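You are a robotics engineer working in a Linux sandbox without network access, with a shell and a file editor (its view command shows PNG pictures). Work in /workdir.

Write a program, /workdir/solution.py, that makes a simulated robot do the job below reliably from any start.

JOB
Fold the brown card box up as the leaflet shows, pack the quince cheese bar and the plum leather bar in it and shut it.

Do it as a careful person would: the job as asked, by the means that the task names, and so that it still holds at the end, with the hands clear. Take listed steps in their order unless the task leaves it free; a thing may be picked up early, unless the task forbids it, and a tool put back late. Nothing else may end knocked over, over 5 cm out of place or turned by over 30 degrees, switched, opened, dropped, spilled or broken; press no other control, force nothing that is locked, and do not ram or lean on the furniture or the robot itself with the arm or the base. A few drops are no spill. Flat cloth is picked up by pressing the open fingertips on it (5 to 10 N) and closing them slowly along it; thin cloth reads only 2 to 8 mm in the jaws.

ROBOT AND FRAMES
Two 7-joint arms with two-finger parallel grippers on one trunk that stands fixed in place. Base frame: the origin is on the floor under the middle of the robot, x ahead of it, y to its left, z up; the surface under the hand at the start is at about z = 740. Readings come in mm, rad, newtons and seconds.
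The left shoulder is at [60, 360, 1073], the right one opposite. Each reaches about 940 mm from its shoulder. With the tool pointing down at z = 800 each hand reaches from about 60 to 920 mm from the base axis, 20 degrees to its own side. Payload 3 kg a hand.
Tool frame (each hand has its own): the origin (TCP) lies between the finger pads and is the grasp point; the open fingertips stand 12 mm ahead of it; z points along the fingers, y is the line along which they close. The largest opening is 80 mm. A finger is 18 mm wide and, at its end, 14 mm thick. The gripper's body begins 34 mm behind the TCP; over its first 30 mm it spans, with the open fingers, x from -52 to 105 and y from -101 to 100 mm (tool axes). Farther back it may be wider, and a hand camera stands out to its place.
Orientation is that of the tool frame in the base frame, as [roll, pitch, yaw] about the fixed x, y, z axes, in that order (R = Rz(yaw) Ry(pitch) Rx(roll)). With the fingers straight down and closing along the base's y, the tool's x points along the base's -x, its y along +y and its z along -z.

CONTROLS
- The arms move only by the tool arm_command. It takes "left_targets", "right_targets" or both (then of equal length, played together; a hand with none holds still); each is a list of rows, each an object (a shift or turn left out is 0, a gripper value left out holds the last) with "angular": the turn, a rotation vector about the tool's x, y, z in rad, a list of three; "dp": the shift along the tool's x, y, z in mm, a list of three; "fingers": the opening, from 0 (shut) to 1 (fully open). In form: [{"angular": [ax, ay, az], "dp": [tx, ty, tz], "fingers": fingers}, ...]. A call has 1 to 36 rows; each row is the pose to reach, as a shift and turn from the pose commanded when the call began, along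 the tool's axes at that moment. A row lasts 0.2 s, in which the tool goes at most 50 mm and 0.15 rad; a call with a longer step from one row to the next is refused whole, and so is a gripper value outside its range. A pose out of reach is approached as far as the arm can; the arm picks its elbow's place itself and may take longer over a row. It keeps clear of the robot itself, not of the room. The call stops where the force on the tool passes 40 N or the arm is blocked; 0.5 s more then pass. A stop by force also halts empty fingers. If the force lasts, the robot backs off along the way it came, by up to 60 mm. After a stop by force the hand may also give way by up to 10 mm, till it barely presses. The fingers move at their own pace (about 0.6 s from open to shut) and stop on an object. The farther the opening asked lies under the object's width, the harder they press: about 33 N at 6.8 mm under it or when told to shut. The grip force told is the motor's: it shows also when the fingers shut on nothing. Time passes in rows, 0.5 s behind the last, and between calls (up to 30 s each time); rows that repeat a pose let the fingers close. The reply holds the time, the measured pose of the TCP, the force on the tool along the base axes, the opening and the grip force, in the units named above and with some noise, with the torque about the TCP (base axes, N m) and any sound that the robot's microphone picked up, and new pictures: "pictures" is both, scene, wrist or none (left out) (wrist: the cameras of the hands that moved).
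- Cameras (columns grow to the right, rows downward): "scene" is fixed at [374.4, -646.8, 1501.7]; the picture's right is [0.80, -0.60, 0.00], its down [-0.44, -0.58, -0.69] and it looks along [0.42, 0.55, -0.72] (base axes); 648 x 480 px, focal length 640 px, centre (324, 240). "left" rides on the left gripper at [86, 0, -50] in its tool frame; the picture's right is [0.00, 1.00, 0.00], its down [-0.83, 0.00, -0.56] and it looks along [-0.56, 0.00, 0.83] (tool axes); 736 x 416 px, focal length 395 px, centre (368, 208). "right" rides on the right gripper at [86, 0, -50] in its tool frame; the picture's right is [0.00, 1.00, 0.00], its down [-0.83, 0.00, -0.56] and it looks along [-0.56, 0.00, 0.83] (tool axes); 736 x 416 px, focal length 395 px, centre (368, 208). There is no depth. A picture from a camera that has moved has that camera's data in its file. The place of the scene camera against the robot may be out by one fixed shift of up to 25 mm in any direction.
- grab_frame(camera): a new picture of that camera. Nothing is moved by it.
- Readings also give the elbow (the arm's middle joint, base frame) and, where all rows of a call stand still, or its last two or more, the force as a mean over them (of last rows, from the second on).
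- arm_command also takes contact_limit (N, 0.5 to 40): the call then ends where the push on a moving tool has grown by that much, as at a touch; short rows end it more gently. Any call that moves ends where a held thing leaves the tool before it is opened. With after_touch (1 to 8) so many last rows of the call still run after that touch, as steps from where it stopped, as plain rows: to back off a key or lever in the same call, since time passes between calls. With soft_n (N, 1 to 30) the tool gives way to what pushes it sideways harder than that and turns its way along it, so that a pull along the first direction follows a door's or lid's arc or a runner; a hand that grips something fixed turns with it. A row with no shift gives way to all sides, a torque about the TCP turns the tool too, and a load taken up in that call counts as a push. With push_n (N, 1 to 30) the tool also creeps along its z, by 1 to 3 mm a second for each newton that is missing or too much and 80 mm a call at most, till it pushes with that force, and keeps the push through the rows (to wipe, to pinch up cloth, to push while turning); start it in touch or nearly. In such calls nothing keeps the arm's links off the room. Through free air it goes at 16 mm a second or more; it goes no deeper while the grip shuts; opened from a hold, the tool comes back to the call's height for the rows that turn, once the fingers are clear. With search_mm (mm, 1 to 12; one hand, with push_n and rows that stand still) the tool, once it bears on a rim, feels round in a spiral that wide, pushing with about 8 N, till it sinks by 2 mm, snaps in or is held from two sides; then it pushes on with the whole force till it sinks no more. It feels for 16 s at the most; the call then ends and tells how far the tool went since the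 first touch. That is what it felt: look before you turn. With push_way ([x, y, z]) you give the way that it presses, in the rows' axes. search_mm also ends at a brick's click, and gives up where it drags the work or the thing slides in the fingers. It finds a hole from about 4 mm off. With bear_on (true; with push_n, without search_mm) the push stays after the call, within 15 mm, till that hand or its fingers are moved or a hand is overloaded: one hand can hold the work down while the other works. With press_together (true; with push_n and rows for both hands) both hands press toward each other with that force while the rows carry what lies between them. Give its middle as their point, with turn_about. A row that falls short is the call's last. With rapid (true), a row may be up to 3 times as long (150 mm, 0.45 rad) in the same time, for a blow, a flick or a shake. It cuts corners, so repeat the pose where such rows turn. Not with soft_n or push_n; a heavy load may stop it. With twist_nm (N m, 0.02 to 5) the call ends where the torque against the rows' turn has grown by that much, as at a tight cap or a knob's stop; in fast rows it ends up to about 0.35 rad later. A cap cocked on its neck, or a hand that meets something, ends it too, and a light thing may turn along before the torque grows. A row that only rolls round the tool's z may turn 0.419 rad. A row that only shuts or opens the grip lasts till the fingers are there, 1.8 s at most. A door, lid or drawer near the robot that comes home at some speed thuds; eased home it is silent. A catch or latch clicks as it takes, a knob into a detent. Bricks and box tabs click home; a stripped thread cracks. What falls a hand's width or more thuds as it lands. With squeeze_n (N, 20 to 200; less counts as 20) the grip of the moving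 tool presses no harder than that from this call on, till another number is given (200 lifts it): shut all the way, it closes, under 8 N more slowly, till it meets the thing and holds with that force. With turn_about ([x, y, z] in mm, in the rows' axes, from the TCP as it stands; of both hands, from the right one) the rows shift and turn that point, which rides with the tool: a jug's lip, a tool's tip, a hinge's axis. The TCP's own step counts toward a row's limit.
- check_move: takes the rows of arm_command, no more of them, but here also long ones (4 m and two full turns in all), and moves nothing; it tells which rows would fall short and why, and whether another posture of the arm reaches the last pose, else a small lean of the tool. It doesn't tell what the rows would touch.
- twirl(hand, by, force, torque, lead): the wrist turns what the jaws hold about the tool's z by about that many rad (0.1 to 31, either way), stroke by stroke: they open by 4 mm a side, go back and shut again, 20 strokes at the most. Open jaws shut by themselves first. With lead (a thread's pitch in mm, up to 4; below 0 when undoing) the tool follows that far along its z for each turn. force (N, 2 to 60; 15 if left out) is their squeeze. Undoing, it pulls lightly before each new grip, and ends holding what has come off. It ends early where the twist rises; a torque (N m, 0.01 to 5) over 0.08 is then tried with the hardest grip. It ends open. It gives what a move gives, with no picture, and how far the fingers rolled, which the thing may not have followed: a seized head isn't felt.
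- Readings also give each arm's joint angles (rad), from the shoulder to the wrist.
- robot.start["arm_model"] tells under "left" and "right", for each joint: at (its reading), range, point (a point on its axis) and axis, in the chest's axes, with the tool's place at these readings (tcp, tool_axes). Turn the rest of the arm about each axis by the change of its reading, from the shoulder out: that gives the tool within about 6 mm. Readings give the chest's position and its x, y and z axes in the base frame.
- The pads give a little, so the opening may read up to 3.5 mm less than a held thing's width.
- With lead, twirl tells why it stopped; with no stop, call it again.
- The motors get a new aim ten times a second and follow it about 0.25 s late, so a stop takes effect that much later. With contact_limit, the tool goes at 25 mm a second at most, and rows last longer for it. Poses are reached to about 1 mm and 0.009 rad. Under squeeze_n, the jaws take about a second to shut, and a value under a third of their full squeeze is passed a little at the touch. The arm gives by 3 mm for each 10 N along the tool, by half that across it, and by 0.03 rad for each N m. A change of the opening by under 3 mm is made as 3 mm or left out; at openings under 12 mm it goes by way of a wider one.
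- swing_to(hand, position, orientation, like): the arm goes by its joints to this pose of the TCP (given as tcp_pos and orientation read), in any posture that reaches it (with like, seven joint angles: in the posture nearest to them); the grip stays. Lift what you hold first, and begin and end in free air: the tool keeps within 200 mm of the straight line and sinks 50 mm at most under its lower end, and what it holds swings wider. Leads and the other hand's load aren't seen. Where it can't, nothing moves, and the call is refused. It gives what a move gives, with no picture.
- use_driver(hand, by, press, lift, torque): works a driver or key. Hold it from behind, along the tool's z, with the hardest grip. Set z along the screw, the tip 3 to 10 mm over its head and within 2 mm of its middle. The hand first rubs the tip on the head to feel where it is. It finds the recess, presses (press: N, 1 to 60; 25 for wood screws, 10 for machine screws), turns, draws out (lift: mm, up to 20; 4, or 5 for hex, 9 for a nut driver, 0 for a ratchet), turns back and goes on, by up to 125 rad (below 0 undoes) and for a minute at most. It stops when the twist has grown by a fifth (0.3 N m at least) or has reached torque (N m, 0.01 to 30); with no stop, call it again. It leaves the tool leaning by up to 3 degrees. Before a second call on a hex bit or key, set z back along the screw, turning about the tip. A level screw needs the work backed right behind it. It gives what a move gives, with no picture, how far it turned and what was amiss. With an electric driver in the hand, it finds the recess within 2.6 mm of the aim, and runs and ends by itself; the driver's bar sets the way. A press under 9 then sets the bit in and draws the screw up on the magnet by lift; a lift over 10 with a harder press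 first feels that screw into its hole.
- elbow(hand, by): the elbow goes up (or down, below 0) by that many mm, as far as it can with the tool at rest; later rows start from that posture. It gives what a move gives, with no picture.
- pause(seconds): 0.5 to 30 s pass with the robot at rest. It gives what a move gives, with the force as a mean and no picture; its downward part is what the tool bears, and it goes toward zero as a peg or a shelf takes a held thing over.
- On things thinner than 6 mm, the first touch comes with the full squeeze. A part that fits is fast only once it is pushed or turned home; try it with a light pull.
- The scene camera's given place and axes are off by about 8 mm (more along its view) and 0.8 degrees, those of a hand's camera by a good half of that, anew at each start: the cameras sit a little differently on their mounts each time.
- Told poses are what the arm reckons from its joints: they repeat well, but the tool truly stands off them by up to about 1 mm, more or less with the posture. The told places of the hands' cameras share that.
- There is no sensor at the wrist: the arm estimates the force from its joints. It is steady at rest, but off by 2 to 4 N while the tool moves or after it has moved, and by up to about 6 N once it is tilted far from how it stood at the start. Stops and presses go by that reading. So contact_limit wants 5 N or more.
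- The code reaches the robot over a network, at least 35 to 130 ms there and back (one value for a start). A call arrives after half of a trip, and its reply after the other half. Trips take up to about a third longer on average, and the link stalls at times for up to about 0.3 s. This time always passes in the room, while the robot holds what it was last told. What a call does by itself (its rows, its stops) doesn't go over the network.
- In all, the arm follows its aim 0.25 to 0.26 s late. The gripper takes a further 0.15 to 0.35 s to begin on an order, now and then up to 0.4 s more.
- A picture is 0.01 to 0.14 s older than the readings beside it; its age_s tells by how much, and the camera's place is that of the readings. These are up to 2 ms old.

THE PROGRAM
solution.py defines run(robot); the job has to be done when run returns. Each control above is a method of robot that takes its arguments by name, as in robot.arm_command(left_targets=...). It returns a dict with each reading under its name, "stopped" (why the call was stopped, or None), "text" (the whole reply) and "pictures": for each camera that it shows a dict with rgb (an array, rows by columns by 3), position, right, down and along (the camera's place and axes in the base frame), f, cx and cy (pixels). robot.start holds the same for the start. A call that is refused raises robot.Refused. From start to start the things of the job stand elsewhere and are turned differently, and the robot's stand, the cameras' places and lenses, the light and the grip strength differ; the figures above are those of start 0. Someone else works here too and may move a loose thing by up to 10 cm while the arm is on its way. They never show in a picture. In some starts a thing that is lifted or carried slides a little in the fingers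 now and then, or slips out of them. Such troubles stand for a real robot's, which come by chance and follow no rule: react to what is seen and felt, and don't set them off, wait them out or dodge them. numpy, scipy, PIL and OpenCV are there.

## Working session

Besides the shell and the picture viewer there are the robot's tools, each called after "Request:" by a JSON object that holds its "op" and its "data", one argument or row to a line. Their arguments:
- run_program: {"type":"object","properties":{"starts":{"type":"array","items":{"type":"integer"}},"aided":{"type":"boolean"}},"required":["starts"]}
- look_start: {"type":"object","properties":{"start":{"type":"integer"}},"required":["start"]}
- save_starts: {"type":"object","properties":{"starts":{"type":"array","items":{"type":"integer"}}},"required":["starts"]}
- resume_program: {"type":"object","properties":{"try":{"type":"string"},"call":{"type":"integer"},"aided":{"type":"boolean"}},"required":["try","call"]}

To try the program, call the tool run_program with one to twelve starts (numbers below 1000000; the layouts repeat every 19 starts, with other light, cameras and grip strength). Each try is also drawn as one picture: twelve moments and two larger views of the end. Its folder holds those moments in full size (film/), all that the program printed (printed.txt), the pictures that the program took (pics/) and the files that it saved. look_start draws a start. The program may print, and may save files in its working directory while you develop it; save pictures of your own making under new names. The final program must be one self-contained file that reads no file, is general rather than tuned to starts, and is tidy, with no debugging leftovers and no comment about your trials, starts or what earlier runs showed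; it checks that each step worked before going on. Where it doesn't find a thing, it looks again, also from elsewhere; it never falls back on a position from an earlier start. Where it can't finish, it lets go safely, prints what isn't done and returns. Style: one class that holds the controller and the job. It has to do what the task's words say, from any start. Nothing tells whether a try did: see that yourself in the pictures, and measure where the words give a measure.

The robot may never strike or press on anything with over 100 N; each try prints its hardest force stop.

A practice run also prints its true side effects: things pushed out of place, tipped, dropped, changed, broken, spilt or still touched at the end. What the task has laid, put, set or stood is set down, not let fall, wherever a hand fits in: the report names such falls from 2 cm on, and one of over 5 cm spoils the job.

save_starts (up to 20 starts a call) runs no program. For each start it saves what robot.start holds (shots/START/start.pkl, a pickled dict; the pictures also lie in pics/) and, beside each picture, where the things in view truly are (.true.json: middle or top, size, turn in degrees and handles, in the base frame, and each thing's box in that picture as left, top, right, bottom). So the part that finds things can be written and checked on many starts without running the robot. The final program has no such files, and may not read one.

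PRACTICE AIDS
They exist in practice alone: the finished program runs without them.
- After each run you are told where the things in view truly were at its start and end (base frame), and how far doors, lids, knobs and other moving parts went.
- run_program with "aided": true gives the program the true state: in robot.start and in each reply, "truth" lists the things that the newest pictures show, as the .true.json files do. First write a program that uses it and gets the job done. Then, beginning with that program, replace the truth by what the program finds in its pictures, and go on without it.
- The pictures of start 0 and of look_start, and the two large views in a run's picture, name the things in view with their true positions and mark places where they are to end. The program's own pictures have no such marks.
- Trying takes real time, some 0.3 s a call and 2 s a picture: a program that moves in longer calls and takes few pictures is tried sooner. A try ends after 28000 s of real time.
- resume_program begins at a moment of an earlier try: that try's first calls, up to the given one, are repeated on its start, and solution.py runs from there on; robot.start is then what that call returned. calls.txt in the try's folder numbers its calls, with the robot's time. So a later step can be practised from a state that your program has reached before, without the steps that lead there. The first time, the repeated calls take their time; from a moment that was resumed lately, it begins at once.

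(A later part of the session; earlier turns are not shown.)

```bash
cd /workdir; cat dev/job.py
```

```text
def wrap(a): return (a + 180) % 360 - 180
def blank():
    P = {'front': ('base', (0, 86.5), (0, 1)), 'top': ('front', (0, 134.6), (0, 1)), 'inner': ('top', (0, 141.2), (0, 1)),
         'back': ('base', (0, -86.5), (0, -1)), 'lid': ('back', (0, -134.7), (0, -1)), 'flap': ('lid', (0, -297.6), (0, -1))}
    for s in (-1, 1):
        P['side', s] = ('base', (91.5 * s, 0), (s, 0)); P['wing', s] = ('lid', (87 * s, 0), (s, 0))
        for e in (-1, 1): P['ear', s, e] = (('side', s), (0, 83.2 * e), (0, e))
    return P
PANELS = blank()
class Job(Base):
    edge = 528
    def where(self, snap=False):
        if 'Fake' in str(self.robot) and hasattr(self, 'c'): self.T['back wall']['now'] = 30; return
        if snap: self.snap('scene')
        self.boxframe(); self.yaw = wrap(self.T['brown card box']['yaw'] - 180)
    def place(self, name, ang):
        """rotation and shift that take the flat panel to its place in the base frame"""
        if name == 'base': return self.B, self.c
        parent, o, d = PANELS[name]
        R, t = self.place(parent, ang)
        o = V(*o, 1.5); Q = rotm(np.cross(V(*d, 0), Z), ang.get(name, 0))
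        return R @ Q, t + R @ (o - Q @ o)
    def on(self, name, ang, at, zdir, xdir, o=None):
        R, t = self.place(name, ang); T = R @ frame(zdir, xdir)
        return (t + R @ V(*at) - 12 * T[:, 2], T, None if o is None else o / 80)
    def split(self, h, R):
        z = R[:, 2]; ax = np.cross(-Z, z); s = np.linalg.norm(ax)
        tilt = ax / s * math.atan2(s, -z[2]) if s > 1e-9 else np.zeros(3)
        x = Rot.from_rotvec(-tilt).apply(R[:, 0]); mid = 65 if h == 'right' else -65
        return tilt, wrap(math.degrees(math.atan2(-x[1], -x[0])) - mid) + mid
    def over(self, h, pose, clear=130):
        """way to a pose: up, across with the wrist turning inside its range, down"""
        p0, R0 = self.cmd[h]; p1, R1, f = pose
        (t0, a0), (t1, a1) = self.split(h, R0), self.split(h, R1)
        q0, q1 = V(*p0[:2], max(p0[2], 740 + clear)), V(*p1[:2], max(p1[2], 740 + clear))
        n = max(1, math.ceil(np.linalg.norm(q1 - q0) / 45), math.ceil((np.linalg.norm(t1 - t0) + rad(abs(a1 - a0))) / 0.14))
        way = [(q0, R0)] + [(q0 + (q1 - q0) * k / n, Rot.from_rotvec(t0 + (t1 - t0) * k / n).as_matrix() @ rotm(Z, a0 + (a1 - a0) * k / n) @ DOWN, f) for k in range(1, n + 1)]
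        return way + [pose]
    def to(self, h, pose, clear=130): return self.path(h, self.over(h, pose, clear), astep=0.145)
    def rest(self, h):
        s = 1 if h == 'left' else -1
        self.to(h, (V(540, s * 420, 980), frame(-Z, V(0, s, 0)), 1))
    # ---- drag the flat blank
    def drag(self, cx, cy):
        h = 'right'
        for k in range(4):
            self.where(); self.show('drag', [h])
            d = V(cx, cy, 740) - self.c
            if abs(d[0]) < 6 and abs(d[1]) < 25 and abs(self.yaw) < 5: return True
            at = V(0, -30, 0)
            p0 = self.P(*at); p1 = V(cx, cy, 740) + at
            p1 = p0 + (p1 - p0) / 0.85 + unit(p1 - p0) * 2
            R0 = self.B @ DOWN; R1 = rotm(Z, -self.yaw / 0.8) @ R0
            self.to(h, (p0 + Z * 20, R0, 1), 30)
            self.path(h, [(p0 + Z * 6.5, R0)] * 2, step=7)
            self.path(h, [(p1 + Z * 6.5, R1)], step=15, astep=0.06)
            self.path(h, [(p1 + Z * 30, R1)])
    def find_edge(self):
        self.to('right', (V(610, -300, 980), frame(-Z, -Y), 1))
        r = self.snap('right')
        if 'Fake' in str(self.robot): return
        c = r['pictures']['right']
        xs = np.arange(440, 640, 0.5); ys = np.arange(-330, 60, 6.0)
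        G = np.stack(np.meshgrid(xs, ys, [740.], indexing='ij'), -1)[:, :, 0]
        d = G - c['position']; z = d @ c['along']
        u = c['cx'] + c['f'] * (d @ c['right']) / z - .5; v = c['cy'] + c['f'] * (d @ c['down']) / z - .5
        im = cv2.remap(np.asarray(c['rgb'], np.float32), u.astype(np.float32), v.astype(np.float32), cv2.INTER_LINEAR)
        blue = (im[..., 2] - im[..., 0]) / (im[..., 2] + im[..., 0] + 5)
        b = cv2.GaussianBlur(blue, (1, 7), 0)
        g = np.clip(b[4:] - b[:-4], -.2, .2).mean(1)
        self.edge = xs[2 + g.argmax()]; print('edge', self.edge, g.max())
    def wait(self, t):
        self.r = self.robot.pause(seconds=t); self.note(self.r)
    def near(self):
        self.where(); return -1 if abs(self.yaw) < 90 else 1
    # ---- the side next to the robot
    def side(self):
        h = 'right'; s = self.near()
        def pose(th, o, r=22):
            return self.on(('side', s), {('side', s): th}, (s * (91.5 + r), 0, 1.5), V(-s, 0, 0), V(0, s, 0), o)
        self.path(h, self.over(h, pose(90, 50, 90), 90) + [pose(55, 50, 90), pose(20, 50, 70), pose(20, 50)], astep=0.145)
        self.path(h, [pose(20, 0)])
        self.path(h, [pose(t, 0) for t in np.linspace(20, 100, 11)[1:]], astep=0.145); self.show('bent', [h])
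        self.path(h, [pose(80, 0), pose(62, 0), pose(60, 40), pose(60, 40), pose(70, 60, 70)], astep=0.145); self.show('rest', [h])
    def flatten(self):
        h = 'right'; s = self.near()
        out = V(s, 0, 0); xdir = V(0, s, 0); y = 0
        def fork(phi, o, press):
            M = V(-54, 3 - press) + V(cosd(phi), sind(phi)) * (14 + o / 2)
            return self.tip(*(out * (91.5 + M[0]) + Z * M[1] + Y * y), out * sind(phi) - Z * cosd(phi), xdir, o / 80)
        self.path(h, [fork(10, 80, -55), fork(10, 80, -3)])
        steps = list(zip(np.r_[np.linspace(12, 27, 7), [27] * 7], np.linspace(76, 24, 14), [8] * 14))
        self.path(h, [fork(10, 80, 2), fork(10, 80, 8), fork(10, 80, 8)] + [fork(*a) for a in steps]); self.wait(6); self.show('flat', [h])
        self.path(h, [fork(*a) for a in steps[-3:2:-2]] + [fork(17, 68, -5), fork(10, 68, -60)]); self.show('rest', [h])
    def carry(self, cx, cy, deg):
        """move the blank by the standing wall next to the robot"""
        h = 'right'; s = self.near()
        def pose(th, o, r=20, u=0):
            return self.on(('side', s), {('side', s): th}, (s * (91.5 + r), -50, 1.5 - u), V(-s, 0, 0), V(0, s, 0), o)
        self.path(h, self.over(h, pose(83, 50, 70), 90) + [pose(83, 50)], astep=0.145)
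        self.path(h, [pose(83, 0)])
        p0, R0, _ = pose(88, 0)
        com0 = self.P(0, -70, 0); B1 = rotm(Z, self.yaw + deg); com1 = V(cx, cy, 740) + B1 @ V(0, -70, 0)
        way = [(p0, R0)]
        n = max(4, int(abs(deg) / 8) + 1)
        for t in np.linspace(0, 1, n + 1)[1:]:
            Q = rotm(Z, deg * t); c = com0 + (com1 - com0) * t - X * 50 * math.sin(math.pi * t) * (abs(deg) > 90)
            way.append((c + Q @ (p0 - com0) + Z * (2 if t < 1 else 0), Q @ R0))
        self.c = V(cx, cy, 740); self.B = B1
        self.path(h, way + [pose(83, 0)], astep=0.145); self.show('carried', [h])
        self.path(h, [pose(83, 50)])
        self.path(h, [pose(83, 50, 75)]); self.show('let go', [h])
    def hand_at(self, e):
        """the hand on the side of that end of the box"""
        return 'left' if e * self.B[1, 1] > 0 else 'right'
    def hold(self, h, x, y, lean=0, press=6, o=80):
        own = self.B.T @ V(0, 1 if h == 'left' else -1, 0); own = Y * np.sign(own[1])
        z = -Z * cosd(lean) - own * sind(lean); up = 9 * sind(lean)
        self.to(h, self.tip(x, y, 8 + up, z, own, o / 80), 100)
        self.path(h, [self.tip(x, y, 3 + up - press, z, own)] * 2, step=6)
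    def ears(self, e, which=(1, -1)):
        self.where(); h = self.hand_at(e); g = self.hand_at(-e)
        self.hold(g, 0, -180 if e > 0 else 170); self.show('hold', [g])
        near = self.near()
        for s in [near * w for w in which]:
            self.where()
            def pose(th, o, side=83, up=0):
                return self.on(('ear', s, e), {('side', s): side, ('ear', s, e): th}, (s * (91.5 + 28 + up), e * (83.2 + 42), 1.5), V(-s, 0, 0), V(0, e, 0), o)
            self.path(h, self.over(h, pose(0, 40, 82, 40), 90) + [pose(0, 40, 82)], astep=0.145)
            self.path(h, [pose(0, 0, 82)])
            self.path(h, [pose(t, 0) for t in np.linspace(0, 147, 19)[1:]], astep=0.145); self.wait(3); self.show('ear', [h])
            self.path(h, [pose(t, 0) for t in np.linspace(147, 90, 8)[1:]] + [pose(90, 30), pose(90, 30, 82, 45)], astep=0.145); self.show('rest', [h])
        self.path(g, [(self.cmd[g][0] + Z * 60,)])
    def grip_side(self, h, s, y, lean, th=90):
        """pinch a side wall from above and hold it at that angle"""
        own = np.sign((self.B.T @ V(0, 1 if h == 'left' else -1, 0))[1])
        def pose(a, o, up=0):
            z = V(-s * cosd(lean), -own * sind(lean), 0)
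            return self.on(('side', s), {('side', s): a}, V(s * (91.5 + 24), y, 1.5) - z * up, z, V(0, own, 0), o)
        self.path(h, self.over(h, pose(80, 50, 50), 100) + [pose(80, 50)], astep=0.145)
        self.path(h, [pose(80, 0)])
        self.path(h, [pose(th, 0)])
        self.leave_side = [pose(th, 40), pose(th, 40), pose(th, 40, 60)]
    def lift_wall(self, e, top=58):
        h = self.hand_at(e); s = self.near(); name = 'front' if e > 0 else 'back'
        def pose(b, o, out=0):
            return self.on(name, {name: b}, (s * (78.5 + out), e * (86.5 + 35), 1.5), V(-s, 0, 0), V(0, e, 0), o)
        up = lambda t, dx, dz: self.tip(s * (91.5 + dx), e * 125, dz, V(-s * sind(t), 0, -cosd(t)), V(0, e, 0), 0.4)
        self.path(h, self.over(h, up(0, 0, 110), 110) + [up(35, 50, 75), up(70, 45, 25), pose(0, 30, 40), pose(0, 30)], astep=0.145); self.show('at', [h]); print(self.r[h + '_joint angles'])
        self.path(h, [pose(0, 0)])
        self.path(h, [pose(b, 0) for b in np.linspace(0, top, 9)[1:]]); self.show('up', [h]); print(self.r[h + '_opening'])
        self.path(h, [pose(b, 0) for b in np.linspace(top, 30, 5)[1:]] + [pose(30, 20)])
        self.path(h, [pose(30, 20, 45), up(70, 50, 45), up(35, 50, 95), up(0, 30, 130)], astep=0.145); self.show('rest', [h])
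    def pin(self):
        g = self.hand_at(-1)
        at = lambda z, o: self.tip(0, -87, z, V(0, sind(17), -cosd(17)), -Y, o / 80)
        self.to(g, at(65, 80), 100)
        self.path(g, [at(52, 80), at(44, 80)], step=4); self.show('pin', [g])
        self.path(g, [at(42, 74), at(40, 68), at(38, 63), at(36, 60), at(35, 60), at(35, 60)], step=4); self.show('pin', [g]); self.snap(g)
    def jaws(self, A, o, lean):
        """A: pad corner of the inner finger"""
        u = V(cosd(lean), -sind(lean)); M = A + u * o / 2
        return self.tip(0, M[0], M[1], V(0, -sind(lean), -cosd(lean)), self.B.T @ -X, o / 80)
    def outer(self, K, o=50, lean=20): return self.jaws(K + 14 * V(cosd(lean), -sind(lean)), o, lean)
    def on_front(self, b, r=90): return self.outer(V(86.5 + 1.5 * sind(b) + r * cosd(b), 1.5 + r * sind(b) - 1.5 * cosd(b)))
    def raise_front(self):
        h = self.hand_at(1)
        self.to(h, self.outer(V(190, 42)), 110)
        self.path(h, [self.on_front(b, r) for b, r in zip(np.linspace(27, 90, 8), np.linspace(96, 90, 8))]); self.wait(3); self.show('90')
        self.path(h, [self.outer(V(165, 75))]); self.show('rest', [h])
    def roll(self):
        h = self.hand_at(1)
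        def touch(g, l):
            c2 = V(86.5, 49.6) + 6.6 * V(-sind(min(g * .8, 90)), cosd(min(g * .8, 90)))
            return c2 + l * V(-sind(g), cosd(g)) + 1.5 * V(cosd(g), sind(g))
        def pose(g, l):
            K = touch(g, l)
            if g <= 70: return self.outer(K)
            lean = np.interp(g, [100, 150], [20, 0])
            return self.jaws(K, min(50, max(0, 88 - K[0]) / cosd(lean)), lean)
        self.path(h, [self.on_front(b) for b in np.linspace(45, 90, 6)]); self.show('90')
        for gs in ([(10, 36), (20, 36), (30, 36), (45, 36), (60, 37), (70, 38), (80, 34), (90, 34)], [(100, 35), (110, 37), (120, 39), (130, 42), (140, 44), (148, 44)], [(157, 40), (165, 38)]):
            ok = self.path(h, [pose(*a) for a in gs], step=8); self.show('g %d o %.0f' % (gs[-1][0], self.r[h + '_opening']), [h])
            if not ok: self.snap(h); return
        def rock(lean, o, z=14):
            p, R, _ = self.jaws(V(88, z) - o * V(cosd(lean), -sind(lean)), o, lean)
            return p, R, 0
        for a in ((0, 18), (4, 16), (8, 14), (12, 12), (6, 11), (0, 10), (0, 10, 10)):
            self.path(h, [rock(*a)]); self.show('rock %d o %.1f f %.0f' % (a[0], self.r[h + '_opening'], self.r[h + '_finger_force']), [h])
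        p, R, _ = rock(0, 10)
        self.path(h, [(p, R, 0.5)]); self.path(h, [(p + Z * 120, R)]); self.show('free')
        self.snap(h)
```

```bash
cd /workdir; cat dev/lid.py dev/close.py dev/e3.py
```

```text
    # ---- lid parts, lid flat on the table
    def own(self, h): return Y * np.sign((self.B.T @ V(0, 1 if h == 'left' else -1, 0))[1])
    def where2(self, cam=None):
        if cam: self.snap(cam)
        if 'Fake' in str(self.robot): self.yaw = math.degrees(math.atan2(self.B[1, 0], self.B[0, 0])); self.T['back wall']['now'] = 50; return
        t = self.T['back wall']; a = unit(t['axis']); x = -a
        self.B = np.column_stack([unit(x * [1, 1, 0]), np.cross(Z, unit(x * [1, 1, 0])), Z]); self.yaw = math.degrees(math.atan2(self.B[1, 0], self.B[0, 0]))
        self.c = V(*t['pivot'][:2], 740) + 86.5 * self.B[:, 1]
    def tipped(self, a, at, zdir, xdir, o):
        Q = rotm(X, a); o0 = V(0, -86.5, 1.5)
        return self.tip(*(o0 + Q @ (V(*at) - o0)), Q @ zdir, Q @ xdir, o / 80)
    def tip_up(self, h, cx, cy):
        xd = self.B.T @ -X
        pose = lambda a, o, up=0: self.tipped(a, (0, 83.2, 24 + up), -Z, xd, o)
        self.path(h, self.over(h, pose(0, 40, 50), 100) + [pose(0, 40)], astep=0.145)
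        self.path(h, [pose(0, 0)]); self.show('grip o %.1f' % self.r[h + '_opening'], [h])
        self.path(h, [pose(a, 0) for a in np.linspace(0, 92, 13)[1:]], astep=0.145); self.wait(6); self.snap(h); self.show('tipped', [h])
        way = [pose(a, 0) for a in np.linspace(92, 52, 6)[1:]]
        self.c = V(cx, cy, 740); self.B = rotm(Z, round(self.yaw / 180) * 180)
        self.path(h, way + [pose(52, 0)], astep=0.145)
        self.path(h, [pose(50, 40), pose(50, 40), pose(50, 40), pose(50, 40, 60)]); self.snap(h); self.show('rest', [h])
    def crease(self, h, name, at, last, t=6):
        _, o0, d = PANELS[name]; out = V(*d, 0); hinge = V(*o0, 0) + at * np.cross(Z, out) * np.sign(np.cross(Z, out).sum())
        xd = self.B.T @ (Y if h == 'left' else -Y)
        def pose(th, o, r=18): return self.on(name, {name: th}, hinge + out * r + Z * 1.5, -out, xd, o)
        self.path(h, self.over(h, pose(90, 50, 90), 110) + [pose(55, 50, 90), pose(20, 50, 70), pose(20, 50)], astep=0.145)
        self.path(h, [pose(20, 0)]); print(self.r[h + '_joint angles'])
        self.path(h, [pose(t, 0) for t in np.linspace(20, 105, 11)[1:]], astep=0.145); self.show('bent', [h])
        self.path(h, [pose(80, 0), pose(62, 0), pose(60, 40), pose(60, 40), pose(70, 60, 70)], astep=0.145)
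        self.where2(); self.show('bent', [h])
        if not last: return
        def fork(phi, o, press):
            M = V(-54, 3 - press) + V(cosd(phi), sind(phi)) * (14 + o / 2)
            return self.tip(*(hinge + out * M[0] + Z * M[1]), out * sind(phi) - Z * cosd(phi), xd, o / 80)
        self.path(h, [fork(10, 80, -55), fork(10, 80, -3)])
        steps = list(zip(np.r_[np.linspace(12, 27, 7), [27] * 7], np.linspace(76, last, 14), [8] * 14))
        self.path(h, [fork(10, 80, 2), fork(10, 80, 8), fork(10, 80, 8)] + [fork(*a) for a in steps]); self.wait(t); self.snap(h); self.show('flat', [h])
        self.path(h, [fork(*a) for a in steps[-3:2:-2]] + [fork(17, 68, -5), fork(10, 68, -60)]); self.snap(h); self.show('rest', [h])
    def turn(self, h, s, xd, px, py, deg):
        """carry by a wing; (px, py): where the lid's middle goes"""
        self.where2()
        def pose(o, r=16): return self.on(('wing', s), {('wing', s): 90}, (s * (87 + r), -215, 1.5), V(-s, 0, 0), xd, o)
        self.path(h, self.over(h, pose(40, 70), 110) + [pose(40)], astep=0.145)
        self.path(h, [pose(0)])
        p0, R0, _ = pose(0)
        m0 = self.P(0, -216, 0); B1 = rotm(Z, self.yaw + deg); m1 = V(px, py, 740)
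        way = []
        n = max(4, int(abs(deg) / 8) + 1)
        for t in np.linspace(0, 1, n + 1)[1:]:
            Q = rotm(Z, deg * t)
            way.append((m0 + (m1 - m0) * t + Q @ (p0 - m0) + Z * (1 if t < 1 else 0), Q @ R0))
        self.B = B1; self.c = m1 + 216 * B1[:, 1]
        self.path(h, way, astep=0.145)
        self.path(h, [pose(40)])
        self.path(h, [pose(40, 85)]); self.where2(h); self.show('turned', [h])
    def tip_back(self, h, a0, cx, cy):
        self.where2(); xd = self.B.T @ -X
        pose = lambda a, o, up=0: self.tipped(a, (0, 83.2, 24 + up), -Z, xd, o)
        self.path(h, self.over(h, pose(a0, 70, 60), 200) + [pose(a0, 70)], astep=0.145)
        self.path(h, [pose(a0, 0)]); self.show('grip o %.1f' % self.r[h + '_opening'], [h])
        way = [pose(a, 0) for a in np.linspace(a0, 0, 8)[1:]]
        self.c = V(cx, cy, 740); self.B = rotm(Z, round(self.yaw / 180) * 180)
        self.path(h, way + [pose(0, 0)], astep=0.145)
        self.path(h, [pose(0, 40), pose(0, 40), pose(0, 40), pose(0, 40, 100)]); self.snap(h); self.show('rest', [h])
    # ---- bars and closing
    def shift(self, h, cx, cy):
        self.where(); xd = self.B.T @ -X
        pose = lambda o, up=0: self.tipped(0, (0, 83.2, 24 + up), -Z, xd, o)
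        self.path(h, self.over(h, pose(40, 50), 150) + [pose(40)], astep=0.145)
        self.path(h, [pose(0)])
        self.c = V(cx, cy, 740); self.B = rotm(Z, round(self.yaw / 180) * 180)
        self.path(h, [pose(0)])
        self.path(h, [pose(40), pose(40), pose(40), pose(40, 100)]); self.snap(h); self.where(); self.show('shifted', [h])
    def bar_pose(self, x, y, yaw, z, tilt, o):
        a = rotm(Z, yaw) @ X; R = frame(-Z * cosd(tilt) + a * sind(tilt), -a)
        return V(x, y, 740 + z + 9 * sind(tilt)) - 12 * R[:, 2], R, o / 80
    def bar(self, h, name, tilt, x, y, yaw, z):
        t = self.T[name]; a = (t['yaw'] + 90) % 180 - 90
        at = lambda z, o: self.bar_pose(*t['centre'][:2], a, z, tilt, o)
        self.path(h, self.over(h, at(50, 75), 150) + [at(8, 75)], astep=0.145)
        self.path(h, [at(8, 0)], squeeze_n=20); print('bar grip', self.r[h + '_opening'], self.r[h + '_finger_force'])
        to = lambda dz, o: self.bar_pose(x, y, yaw, 8 + z + dz, tilt, o)
        self.path(h, self.over(h, to(70, 0), 100) + [to(10, 0), to(0, 0)], astep=0.145); self.show('bar set o %.1f' % self.r[h + '_opening'], [h])
        self.path(h, [to(0, 54)] * 3 + [to(80, 54)], squeeze_n=200); self.snap(h); print(self.T[name])
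    def linkage(self, b, l, f): return {'back': b, 'lid': l, 'flap': f}
    def raise_lid(self, h, b0, f0):
        self.where()
        def pose(b, l, f, o, out=0): return self.on('flap', self.linkage(b, l, f), (-30, -297.6 - 16 - out, 1.5), Y, -X, o)
        self.path(h, self.over(h, pose(b0, 0, f0, 60, 60), 200) + [pose(b0, 0, f0, 60)], astep=0.145)
        self.path(h, [pose(b0, 0, f0, 0)]); self.show('flap o %.1f' % self.r[h + '_opening'], [h])
        self.path(h, [pose(b0 + (90 - b0) * t, 20 * t * t, f0, 0) for t in np.linspace(0, 1, 11)[1:]], astep=0.145); self.snap('scene'); self.show('up', [h])
        self.path(h, [pose(90, l, f0, 0) for l in (25, 30, 35)]); self.snap('scene'); self.show('55', [h])
        self.let_flap = [pose(90, 35, f0, 40)] * 3 + [pose(90, 35, f0, 40, 60)]
    def rear(self, e, lam=25, o=60, x=30):
        d = o * cosd(lam) / cosd(17)
        A = V(-86.5, 49.7) + d * V(cosd(e), sind(e)) + 1.5 * V(-sind(e), cosd(e))
        u = V(cosd(lam), sind(lam)); n = V(-sind(e), cosd(e))
        M = A - u * o / 2 + n * max(0, 14 * sind(e - lam))
        return self.tip(x, M[0], M[1], V(0, sind(lam), -cosd(lam)), -X, o / 80)
    def horn(self, ky, kz, lam=25):
        return self.tip(0, ky + 9 * cosd(lam), kz - 9 * sind(lam), V(0, -sind(lam), -cosd(lam)), Y, 0)
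    def tuck(self, e, f, r=18, back=0, lam=40):
        K = V(-86.5, 49.7) + (162.9 + back) * V(cosd(e), sind(e)) + r * V(cosd(e - f), sind(e - f)) + 1.5 * V(-sind(e - f), cosd(e - f))
        return self.horn(*K, lam)

def run(robot):
    j = Job(robot); j.only = ['lid', 'back wall', 'lid flap']
    j.snap('left'); j.snap('right'); j.where(True)
    j.c = V(623, 177, 740)
    j.path('left', [j.horn(112, 72, 10)], astep=0.145); j.show('ready')
    j.path('left', [j.horn(*k, 10) for k in ((98, 70), (85, 62), (73, 57))], step=5); j.snap('left'); j.snap('right'); j.show('horn')
    for e in (13, 10, 7):
        j.path('right', [j.rear(e)], step=2); j.snap('left'); j.snap('right'); j.show('e %d' % e)
    j.path('left', [j.horn(100, 62, 10)]); j.snap('left'); j.snap('right'); j.show('away')
    for e in (3, 0, -3, -6):
        j.path('right', [j.rear(e)], step=2); j.snap('left'); j.snap('right'); j.show('e %d' % e)
    j.path('left', [j.horn(140, 80)])
    j.path('right', [(j.cmd['right'][0] + V(0, -100, 160),)]); j.wait(3); j.snap('left'); j.snap('right'); j.show('free')
    j.path('left', [j.horn(120, 110), j.horn(55, 90), j.horn(55, 62)])
    for z in (56, 50):
        j.path('left', [j.horn(55, z)], step=2); j.snap('left'); j.snap('right'); j.show('press %d' % z)
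    j.path('left', [j.horn(80, 200)]); j.wait(10); j.snap('left'); j.snap('right'); j.snap('scene'); j.show('end')
```

View /workdir/start0/pics/000_scene.png

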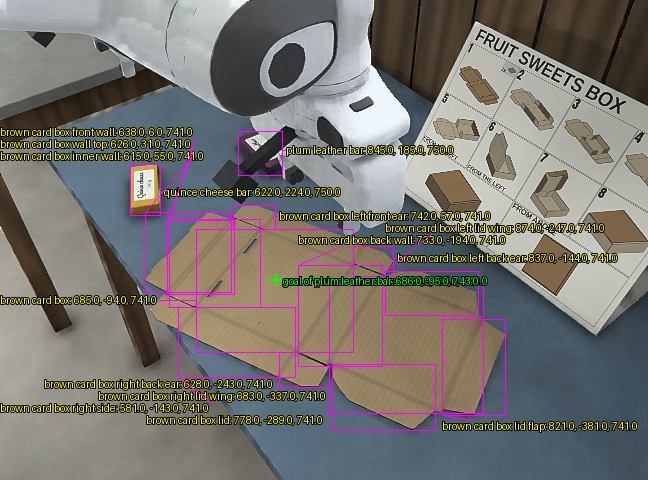

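```bash
cd /workdir; cat dev/rect.py dev/mont.py dev/dry.py; cat dev/kin.py | head -120; ls runs; ls runs/036*/ runs/036*/pics; ls shots/0 shots/0/pics; cat shots/0/pics/*right.true.json | head -c 3000
```

```text
import json,pickle,numpy as np,cv2
def load(f):
    c=json.load(open(f.replace('.png','.json'))); c={k:np.array(v) if isinstance(v,list) else v for k,v in c.items()}
    c['rgb']=cv2.imread(f)[:,:,::-1].copy(); return c
def proj(c,P):
    d=P-c['position']; z=d@c['along']
    return np.stack([c['cx']+c['f']*(d@c['right'])/z, c['cy']+c['f']*(d@c['down'])/z],-1)
def rect(c,x0,x1,y0,y1,z,s):
    xs=np.arange(x1,x0,-s); ys=np.arange(y1,y0,-s)
    X,Y=np.meshgrid(xs,ys,indexing='ij'); uv=proj(c,np.stack([X,Y,X*0+z],-1)).astype(np.float32)-0.5
    return cv2.remap(c['rgb'],uv[...,0],uv[...,1],cv2.INTER_CUBIC)
if __name__=='__main__':
    T=[]
    for i in range(19):
        im=rect(load(f'shots/{i}/pics/000_scene.png'),400,1300,-800,600,740,3)
        for x in range(400,1300,100): cv2.line(im,(0,int((1300-x)/3)),(8,int((1300-x)/3)),(255,255,0))
        for y in range(-800,600,100): cv2.line(im,(int((600-y)/3),0),(int((600-y)/3),8 if y else 300),(255,255,0))
        cv2.line(im,(0,int((1300-550)/3)),(500,int((1300-550)/3)),(255,0,0))
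        cv2.putText(im,str(i),(12,30),0,0.8,(0,255,0),2)
        T.append(im)
    T.append(T[0]*0)
    cv2.imwrite('pics/a.png',np.vstack([np.hstack(T[k:k+4]) for k in range(0,20,4)])[:,:,::-1])
    c=load('runs/003_start8/pics/002_right.png')
    im=rect(c,699-160,699+160,-194-360,-194+210,743,1/3)
    for x in range(-150,160,10): cv2.line(im,(0,(160-x)*3),(12 if x%50 else 30,(160-x)*3),(255,255,0))
    for y in range(-350,210,10): cv2.line(im,((210-y)*3,0),((210-y)*3,12 if y%50 else 30),(255,255,0))
    cv2.imwrite('pics/b.png',im[:,:,::-1])
import sys
from PIL import Image, ImageDraw
# usage: mont.py out cols scale files...
out,cols,sc=sys.argv[1],int(sys.argv[2]),float(sys.argv[3]); fs=sys.argv[4:]
ims=[Image.open(f).convert('RGB') for f in fs]
ims=[i.resize((int(i.width*sc),int(i.height*sc)),Image.LANCZOS) for i in ims]
w=max(i.width for i in ims); h=max(i.height for i in ims)
W=Image.new('RGB',(w*cols,h*((len(ims)+cols-1)//cols)))
for j,(im,f) in enumerate(zip(ims,fs)):
    ImageDraw.Draw(im).text((3,3),f.split('/')[-1],fill=(255,255,0))
    W.paste(im,((j%cols)*w,(j//cols)*h))
W.save(out)
import sys; sys.path.insert(0,'/workdir/dev')
from kin import *
ns={}; exec(compile(open('/workdir/solution.py').read(),'solution.py','exec'),ns)
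box=[float(v) for v in sys.argv[2:5]] or None
f=Fake(int(sys.argv[1]),box); ns['run'](f); print('time',f.t,'calls',f.n)
import pickle, numpy as np, math
from scipy.spatial.transform import Rotation as Rot
S=pickle.load(open('/workdir/shots/0/start.pkl','rb'))
def rodr(a,t):
    K=np.array([[0,-a[2],a[1]],[a[2],0,-a[0]],[-a[1],a[0],0]]); return np.eye(3)+math.sin(t)*K+(1-math.cos(t))*K@K
class Arm:
    def __init__(s,h):
        m=S['arm_model'][h]; s.h=h
        s.at=np.array(m['at']); s.rng=np.array(m['range']); o=np.array([0,0,1073.])
        s.pt=np.array(m['point'])+o; s.ax=np.array(m['axis']); s.ax/=np.linalg.norm(s.ax,axis=1)[:,None]
        s.tcp=np.array(m['tcp'])+o; s.R0=Rot.from_matrix(np.array(m['tool_axes']).T).as_matrix()
    def fk(s,q):
        R=np.eye(3); t=np.zeros(3); P=[];A=[]
        for i in range(7):
            p=R@s.pt[i]+t; a=R@s.ax[i]; P.append(p);A.append(a)
            Q=rodr(a,q[i]-s.at[i]); R=Q@R; t=Q@(t-p)+p
        return R@s.tcp+t, R@s.R0, np.array(P), np.array(A)
    def ik(s,p,R,q,it=30):
        q=np.array(q,float)
        for k in range(it):
            pp,RR,P,A=s.fk(q)
            e=np.r_[(p-pp)/300,Rot.from_matrix(R@RR.T).as_rotvec()]
            if np.linalg.norm(e)<3e-4: break
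            J=np.vstack([np.cross(A,pp-P).T/300,A.T])
            w=np.ones(7)
            for _ in range(3):
                Jw=J*w
                dq=w*(Jw.T@np.linalg.solve(Jw@Jw.T+1e-3*np.eye(6),e))
                lo=s.rng[:,0].copy(); lo[3]=0.5
                bad=((q+dq<lo)|(q+dq>s.rng[:,1]))&(w>0)
                if not bad.any(): break
                w[bad]=0
            q=np.clip(q+dq*min(1,0.3/max(1e-9,abs(dq).max())),lo,s.rng[:,1])
        pp,RR,_,_=s.fk(q)
        return q,np.linalg.norm(p-pp),np.linalg.norm(Rot.from_matrix(R@RR.T).as_rotvec())
    def spheres(s,q,opening=0):
        p,R,P,A=s.fk(q); out=[]
        def cap(a,b,r,n,name):
            for t in np.linspace(0,1,n): out.append((*(a+(b-a)*t),r,name))
        cap(P[1],P[2],62,5,0); cap(P[3]-A[3]*55,P[3]+A[3]*55,58,3,1)
        u=A[4]*np.sign(A[4]@(P[4]-P[3])); f0=P[4]-384*u
        cap(f0,f0+u*140,58,3,2)
        side=A[5]*(1 if s.h=='right' else 1)
        cap(f0+u*170+side*55,P[4]+side*75,38,5,3)
        cap(P[4]-side*5,P[4]+side*50,50,2,4)
        z=R[:,2]; top=p-207*z
        cap(top-z*35,top+z*70,47,4,5); cap(P[4],top,48,3,4)
        T=lambda *v:p+R@np.array(v,float)
        cap(T(0,-75,-60),T(0,75,-60),27,7,6); cap(T(0,-72,-85),T(0,72,-85),30,6,6)
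        cap(T(86,0,-52),T(92,0,-56),18,2,7); cap(T(30,0,-90),T(86,0,-55),8,5,7)
        cap(T(-40,0,-70),T(-40,0,-110),12,3,7)
        for sg in (-1,1): cap(T(0,sg*(opening/2+7),3),T(0,sg*(opening/2+14),-30),10,4,8)
        return np.array(out)
ARM={h:Arm(h) for h in ('left','right')}
NAMES=['upper','elbow','fore','fore2','wrist','link7','hand','cam','finger']
def gap(ql,qr,ol=0,orr=0):
    a=ARM['left'].spheres(ql,ol); b=ARM['right'].spheres(qr,orr)
    d=np.linalg.norm(a[:,None,:3]-b[None,:,:3],axis=2)-a[:,None,3]-b[None,:,3]
    i,j=np.unravel_index(d.argmin(),d.shape); return d[i,j],NAMES[int(a[i,4])],NAMES[int(b[j,4])]
class Fake:
    """kinematic stand-in for the robot"""
    class Refused(Exception): pass
    def __init__(s,start=0,box=None):
        import json
        s.start=pickle.load(open(f'/workdir/shots/{start}/start.pkl','rb'))
        s.q={h:np.array(s.start[h+'_joint angles']) for h in ARM}; s.o={h:80. for h in ARM}
        s.pose={h:(np.array(s.start[h+'_tcp_pos']),Rot.from_euler('xyz',s.start[h+'_orientation']).as_matrix()) for h in ARM}
        T={}
        for c in ['scene','left','right']:
            for t in json.load(open(f'/workdir/shots/{start}/pics/000_{c}.true.json'))['things']: T[t['name']]=t
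        if box: T['brown card box'].update(centre=[box[0],box[1],741],yaw=180+box[2])
        s.truth=list(T.values()); s.start['truth']=s.truth; s.t=0; s.n=0; s.verbose=True
    def reply(s,text=''):
        r=dict(s.start); r.update(text=text,stopped=None,time_s=s.t)
        for h in ARM:
            r[h+'_tcp_pos']=s.pose[h][0].tolist(); r[h+'_orientation']=Rot.from_matrix(s.pose[h][1]).as_euler('xyz').tolist(); r[h+'_joint angles']=s.q[h].tolist(); r[h+'_opening']=s.o[h]
        return r
    def arm_command(s,left_targets=None,right_targets=None,**kw):
        rows={h:t for h,t in (('left',left_targets),('right',right_targets)) if t}
        p0=dict(s.pose); n=len(next(iter(rows.values()))); worst=(1e9,); err={h:(0,0) for h in rows}; low={h:(1e9,) for h in rows}; s.n+=1
        assert n<=36
        for i in range(n):
            for h,t in rows.items():
                w=t[i]; p=p0[h][0]+p0[h][1]@np.array(w.get('dp',[0,0,0])); R=p0[h][1]@Rot.from_rotvec(w.get('angular',[0,0,0])).as_matrix()
                if 'fingers' in w: s.o[h]=80*w['fingers']
                s.q[h],e,ea=ARM[h].ik(p,R,s.q[h]); s.pose[h]=(p,R); err[h]=max(err[h],(e,ea))
                sp=ARM[h].spheres(s.q[h],s.o[h]); sp=sp[(sp[:,4]<8)&(sp[:,0]+sp[:,3]>505)]
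                if len(sp): k=(sp[:,2]-sp[:,3]).argmin(); low[h]=min(low[h],(sp[k,2]-sp[k,3]-740,NAMES[int(sp[k,4])]))
            worst=min(worst,gap(s.q['left'],s.q['right'],s.o['left'],s.o['right'])+(i,))
        s.t+=0.2*n+0.6
        msg=''
        if worst[0]<35: msg+=' GAP %.0f %s-%s row %d'%worst
        for h in rows:
            if err[h][0]>1.5 or err[h][1]>0.01: msg+=' %s SHORT %.0f %.2f'%(h,*err[h])
            if low[h][0]<8: msg+=' %s LOW %.0f %s'%(h,*low[h])
            m=np.minimum(s.q[h]-ARM[h].rng[:,0],ARM[h].rng[:,1]-s.q[h]); m[3]=min(m[3],s.q[h][3]-0.5)
            if m.min()<0.15: msg+=' %s LIMIT j%d %s'%(h,m.argmin()+1,np.round(s.q[h],2).tolist())
        if msg and s.verbose: print('   [fake call %d]'%s.n,msg)
        return s.reply()
    def swing_to(s,hand,position,orientation,like=None):
        R=Rot.from_euler('xyz',orientation).as_matrix(); p=np.array(position)
        s.q[hand],e,ea=ARM[hand].ik(p,R,like if like is not None else s.q[hand],200); s.pose[hand]=(p,R); s.t+=3
        if e>1: print('   swing SHORT',e)
        return s.reply()
    def pause(s,seconds): s.t+=seconds; return s.reply()
    def grab_frame(s,camera): return s.reply()
002_start8
003_start8
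004_start5
005_start5
006_start5
007_start5
008_start5
009_start5
010_start8
011_start14
012_start14
013_start14
014_start14
015_start14
016_start14
017_start14
017_start16
017_start7
018_start14
019_start14
020_start14
021_start14
022_start14
023_start14
024_start14
025_start14
026_start14
027_start14
028_start14
029_start14
030_start14
031_start14
032_start14
033_start14
034_start14
035_start14
036_start14
runs/036_start14/:
calls.txt
film
film.png
pics
printed.txt
solution.py

runs/036_start14/pics:
287_left.json
287_left.png
288_left.json
288_left.png
289_right.json
289_right.png
290_scene.json
290_scene.png
293_left.json
293_left.png
294_right.json
294_right.png
296_left.json
296_left.png
297_right.json
297_right.png
299_left.json
299_left.png
300_right.json
300_right.png
302_left.json
302_left.png
303_right.json
303_right.png
305_left.json
305_left.png
306_right.json
306_right.png
308_left.json
308_left.png
309_right.json
309_right.png
311_left.json
311_left.png
312_right.json
312_right.png
314_left.json
314_left.png
315_right.json
315_right.png
317_left.json
317_left.png
318_right.json
318_right.png
322_left.json
322_left.png
323_right.json
323_right.png
326_left.json
326_left.png
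327_right.json
327_right.png
330_left.json
330_left.png
331_right.json
331_right.png
334_left.json
334_left.png
335_right.json
335_right.png
336_scene.json
336_scene.png
shots/0:
pics
start.pkl

shots/0/pics:
000_left.json
000_left.png
000_left.true.json
000_right.json
000_right.png
000_right.true.json
000_scene.json
000_scene.png
000_scene.true.json
{"time_s": 0.0, "things": [{"name": "brown card box", "centre": [685.0, -94.0, 741.0], "size": [183.0, 173.0, 3.0], "yaw": -155.0, "tilt": 0, "foot_top_z": [740.0, 743.0], "box": [417, 0, 647, 201]}, {"name": "quince cheese bar", "centre": [622.0, 224.0, 750.0], "size": [110.0, 48.0, 20.0], "yaw": 64.0, "tilt": 0, "foot_top_z": [740.0, 760.0]}, {"name": "brown card box inside", "top": [686.0, -95.0, 743.0], "size": [156.0, 136.0], "yaw": -155.0}, {"name": "plum leather bar", "centre": [845.0, 185.0, 750.0], "size": [110.0, 48.0, 20.0], "yaw": 88.0, "tilt": 0, "foot_top_z": [740.0, 760.0], "box": [693, 211, 736, 254]}, {"name": "brown card box right back ear", "centre": [628.0, -243.0, 741.0], "handles": [[640.0, -260.0, 741.0]], "moves": "turns", "axis": [-0.9, -0.43, 0.0], "pivot": [616.0, -219.0, 741.0], "now": 0.0, "shut_open": [90.0, 0.0], "box": [345, 0, 419, 64]}, {"name": "brown card box inner wall", "centre": [615.0, 55.0, 741.0], "handles": [[608.0, 70.0, 741.0]], "moves": "turns", "axis": [0.9, 0.43, 0.0], "pivot": [625.0, 34.0, 741.0], "now": 0.0, "shut_open": [90.0, 0.0], "box": [708, 0, 736, 113]}, {"name": "brown card box right lid wing", "centre": [683.0, -337.0, 741.0], "handles": [[676.0, -353.0, 741.0]], "moves": "turns", "axis": [-0.43, 0.9, 0.0], "pivot": [699.0, -327.0, 741.0], "now": 0.0, "shut_open": [90.0, 0.0], "box": [216, 53, 363, 139]}, {"name": "brown card box back wall", "centre": [733.0, -194.0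, 741.0], "moves": "turns", "axis": [-0.9, -0.43, 0.0], "pivot": [722.0, -172.0, 741.0], "now": -0.0, "shut_open": [90.0, 0.0], "box": [366, 41, 478, 217]}, {"name": "brown card box left front ear", "centre": [742.0, 57.0, 741.0], "handles": [[723.0, 74.0, 741.0]], "moves": "turns", "axis": [0.9, 0.43, 0.0], "pivot": [755.0, 31.0, 741.0], "now": -0.0, "shut_open": [90.0, 0.0], "box": [644, 117, 711, 176]}, {"name": "brown card box wall top", "centre": [626.0, 31.0, 741.0], "moves": "turns", "axis": [0.9, 0.43, 0.0], "pivot": [628.0, 28.0, 741.0], "now": -0.0, "shut_open": [90.0, 0.0], "box": [699, 0, 709, 115]}, {"name": "brown card box right side", "centre": [581.0, -143.0, 741.0], "moves": "turns", "axis": [-0.43, 0.9, 0.0], "pivot": [603.0, -133.0, 741.0], "now": 0.0, "shut_open": [90.0, 0.0], "box": [406, 0, 500, 39]}, {"name": "brown card box lid", "centre": [778.0, -289.0, 741.0], "moves": "turns", "axis": [-0.9, -0.43, 0.0], "pivot": [743.0, -216.0, 741.0], "now": 0.0, "shut_open": [90.0, 0.0], "box": [222, 70, 436, 261]}, {"name": "brown card box front wall", "centre": [638.0, 6.0, 741.0], "moves": "turns", "axis": [0.9, 0.43, 0.0], "pivot": [648.0, -16.0, 741.0], "now": -0.0, "shut_open": [90.0, 0.0], "box": [635, 0, 702, 138]}, {"name": "brown card box lid flap", "centre": [821.0, -381.0, 741.0], "handles": [[826.0, -392.0, 741.0]], "moves": "turns", "axis": [-0.9, -0.43, 0.0], "pivot": [812.0, -363.0, 741.0], "now": 0.0, "shut_open": [90.0, 0.0], "box": [202, 147, 308, 262]}, {"name": "brown card box left back ear",
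```

```bash
cd /workdir; for r in 024 027 031 032 033; do ls runs/${r}_start14/pics/*.png | tr '\n' ' '; echo; done; ls pics
```

```text
runs/024_start14/pics/022_scene.png runs/024_start14/pics/023_right.png runs/024_start14/pics/056_scene.png runs/024_start14/pics/086_scene.png runs/024_start14/pics/087_left.png runs/024_start14/pics/088_right.png runs/024_start14/pics/104_right.png 
runs/027_start14/pics/102_scene.png runs/027_start14/pics/104_scene.png runs/027_start14/pics/105_right.png runs/027_start14/pics/123_scene.png runs/027_start14/pics/124_left.png runs/027_start14/pics/125_right.png runs/027_start14/pics/143_left.png runs/027_start14/pics/155_right.png 
runs/031_start14/pics/146_left.png runs/031_start14/pics/147_left.png runs/031_start14/pics/148_right.png runs/031_start14/pics/149_scene.png runs/031_start14/pics/165_right.png runs/031_start14/pics/167_left.png 
runs/032_start14/pics/168_left.png runs/032_start14/pics/169_left.png runs/032_start14/pics/170_right.png runs/032_start14/pics/171_scene.png runs/032_start14/pics/178_left.png runs/032_start14/pics/181_left.png runs/032_start14/pics/191_left.png runs/032_start14/pics/193_left.png runs/032_start14/pics/201_right.png runs/032_start14/pics/212_right.png runs/032_start14/pics/221_right.png runs/032_start14/pics/223_right.png runs/032_start14/pics/229_right.png runs/032_start14/pics/231_scene.png 
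runs/033_start14/pics/225_right.png runs/033_start14/pics/228_left.png runs/033_start14/pics/229_right.png runs/033_start14/pics/230_scene.png runs/033_start14/pics/232_scene.png runs/033_start14/pics/237_left.png runs/033_start14/pics/238_scene.png runs/033_start14/pics/243_left.png runs/033_start14/pics/249_left.png runs/033_start14/pics/254_left.png runs/033_start14/pics/255_scene.png runs/033_start14/pics/259_scene.png runs/033_start14/pics/261_scene.png runs/033_start14/pics/263_right.png runs/033_start14/pics/265_right.png runs/033_start14/pics/267_left.png runs/033_start14/pics/269_left.png runs/033_start14/pics/270_right.png runs/033_start14/pics/272_left.png runs/033_start14/pics/273_right.png runs/033_start14/pics/275_left.png runs/033_start14/pics/276_right.png 
a.png
b.png
leaf.png
m0.png
m18.png
m9.png
```

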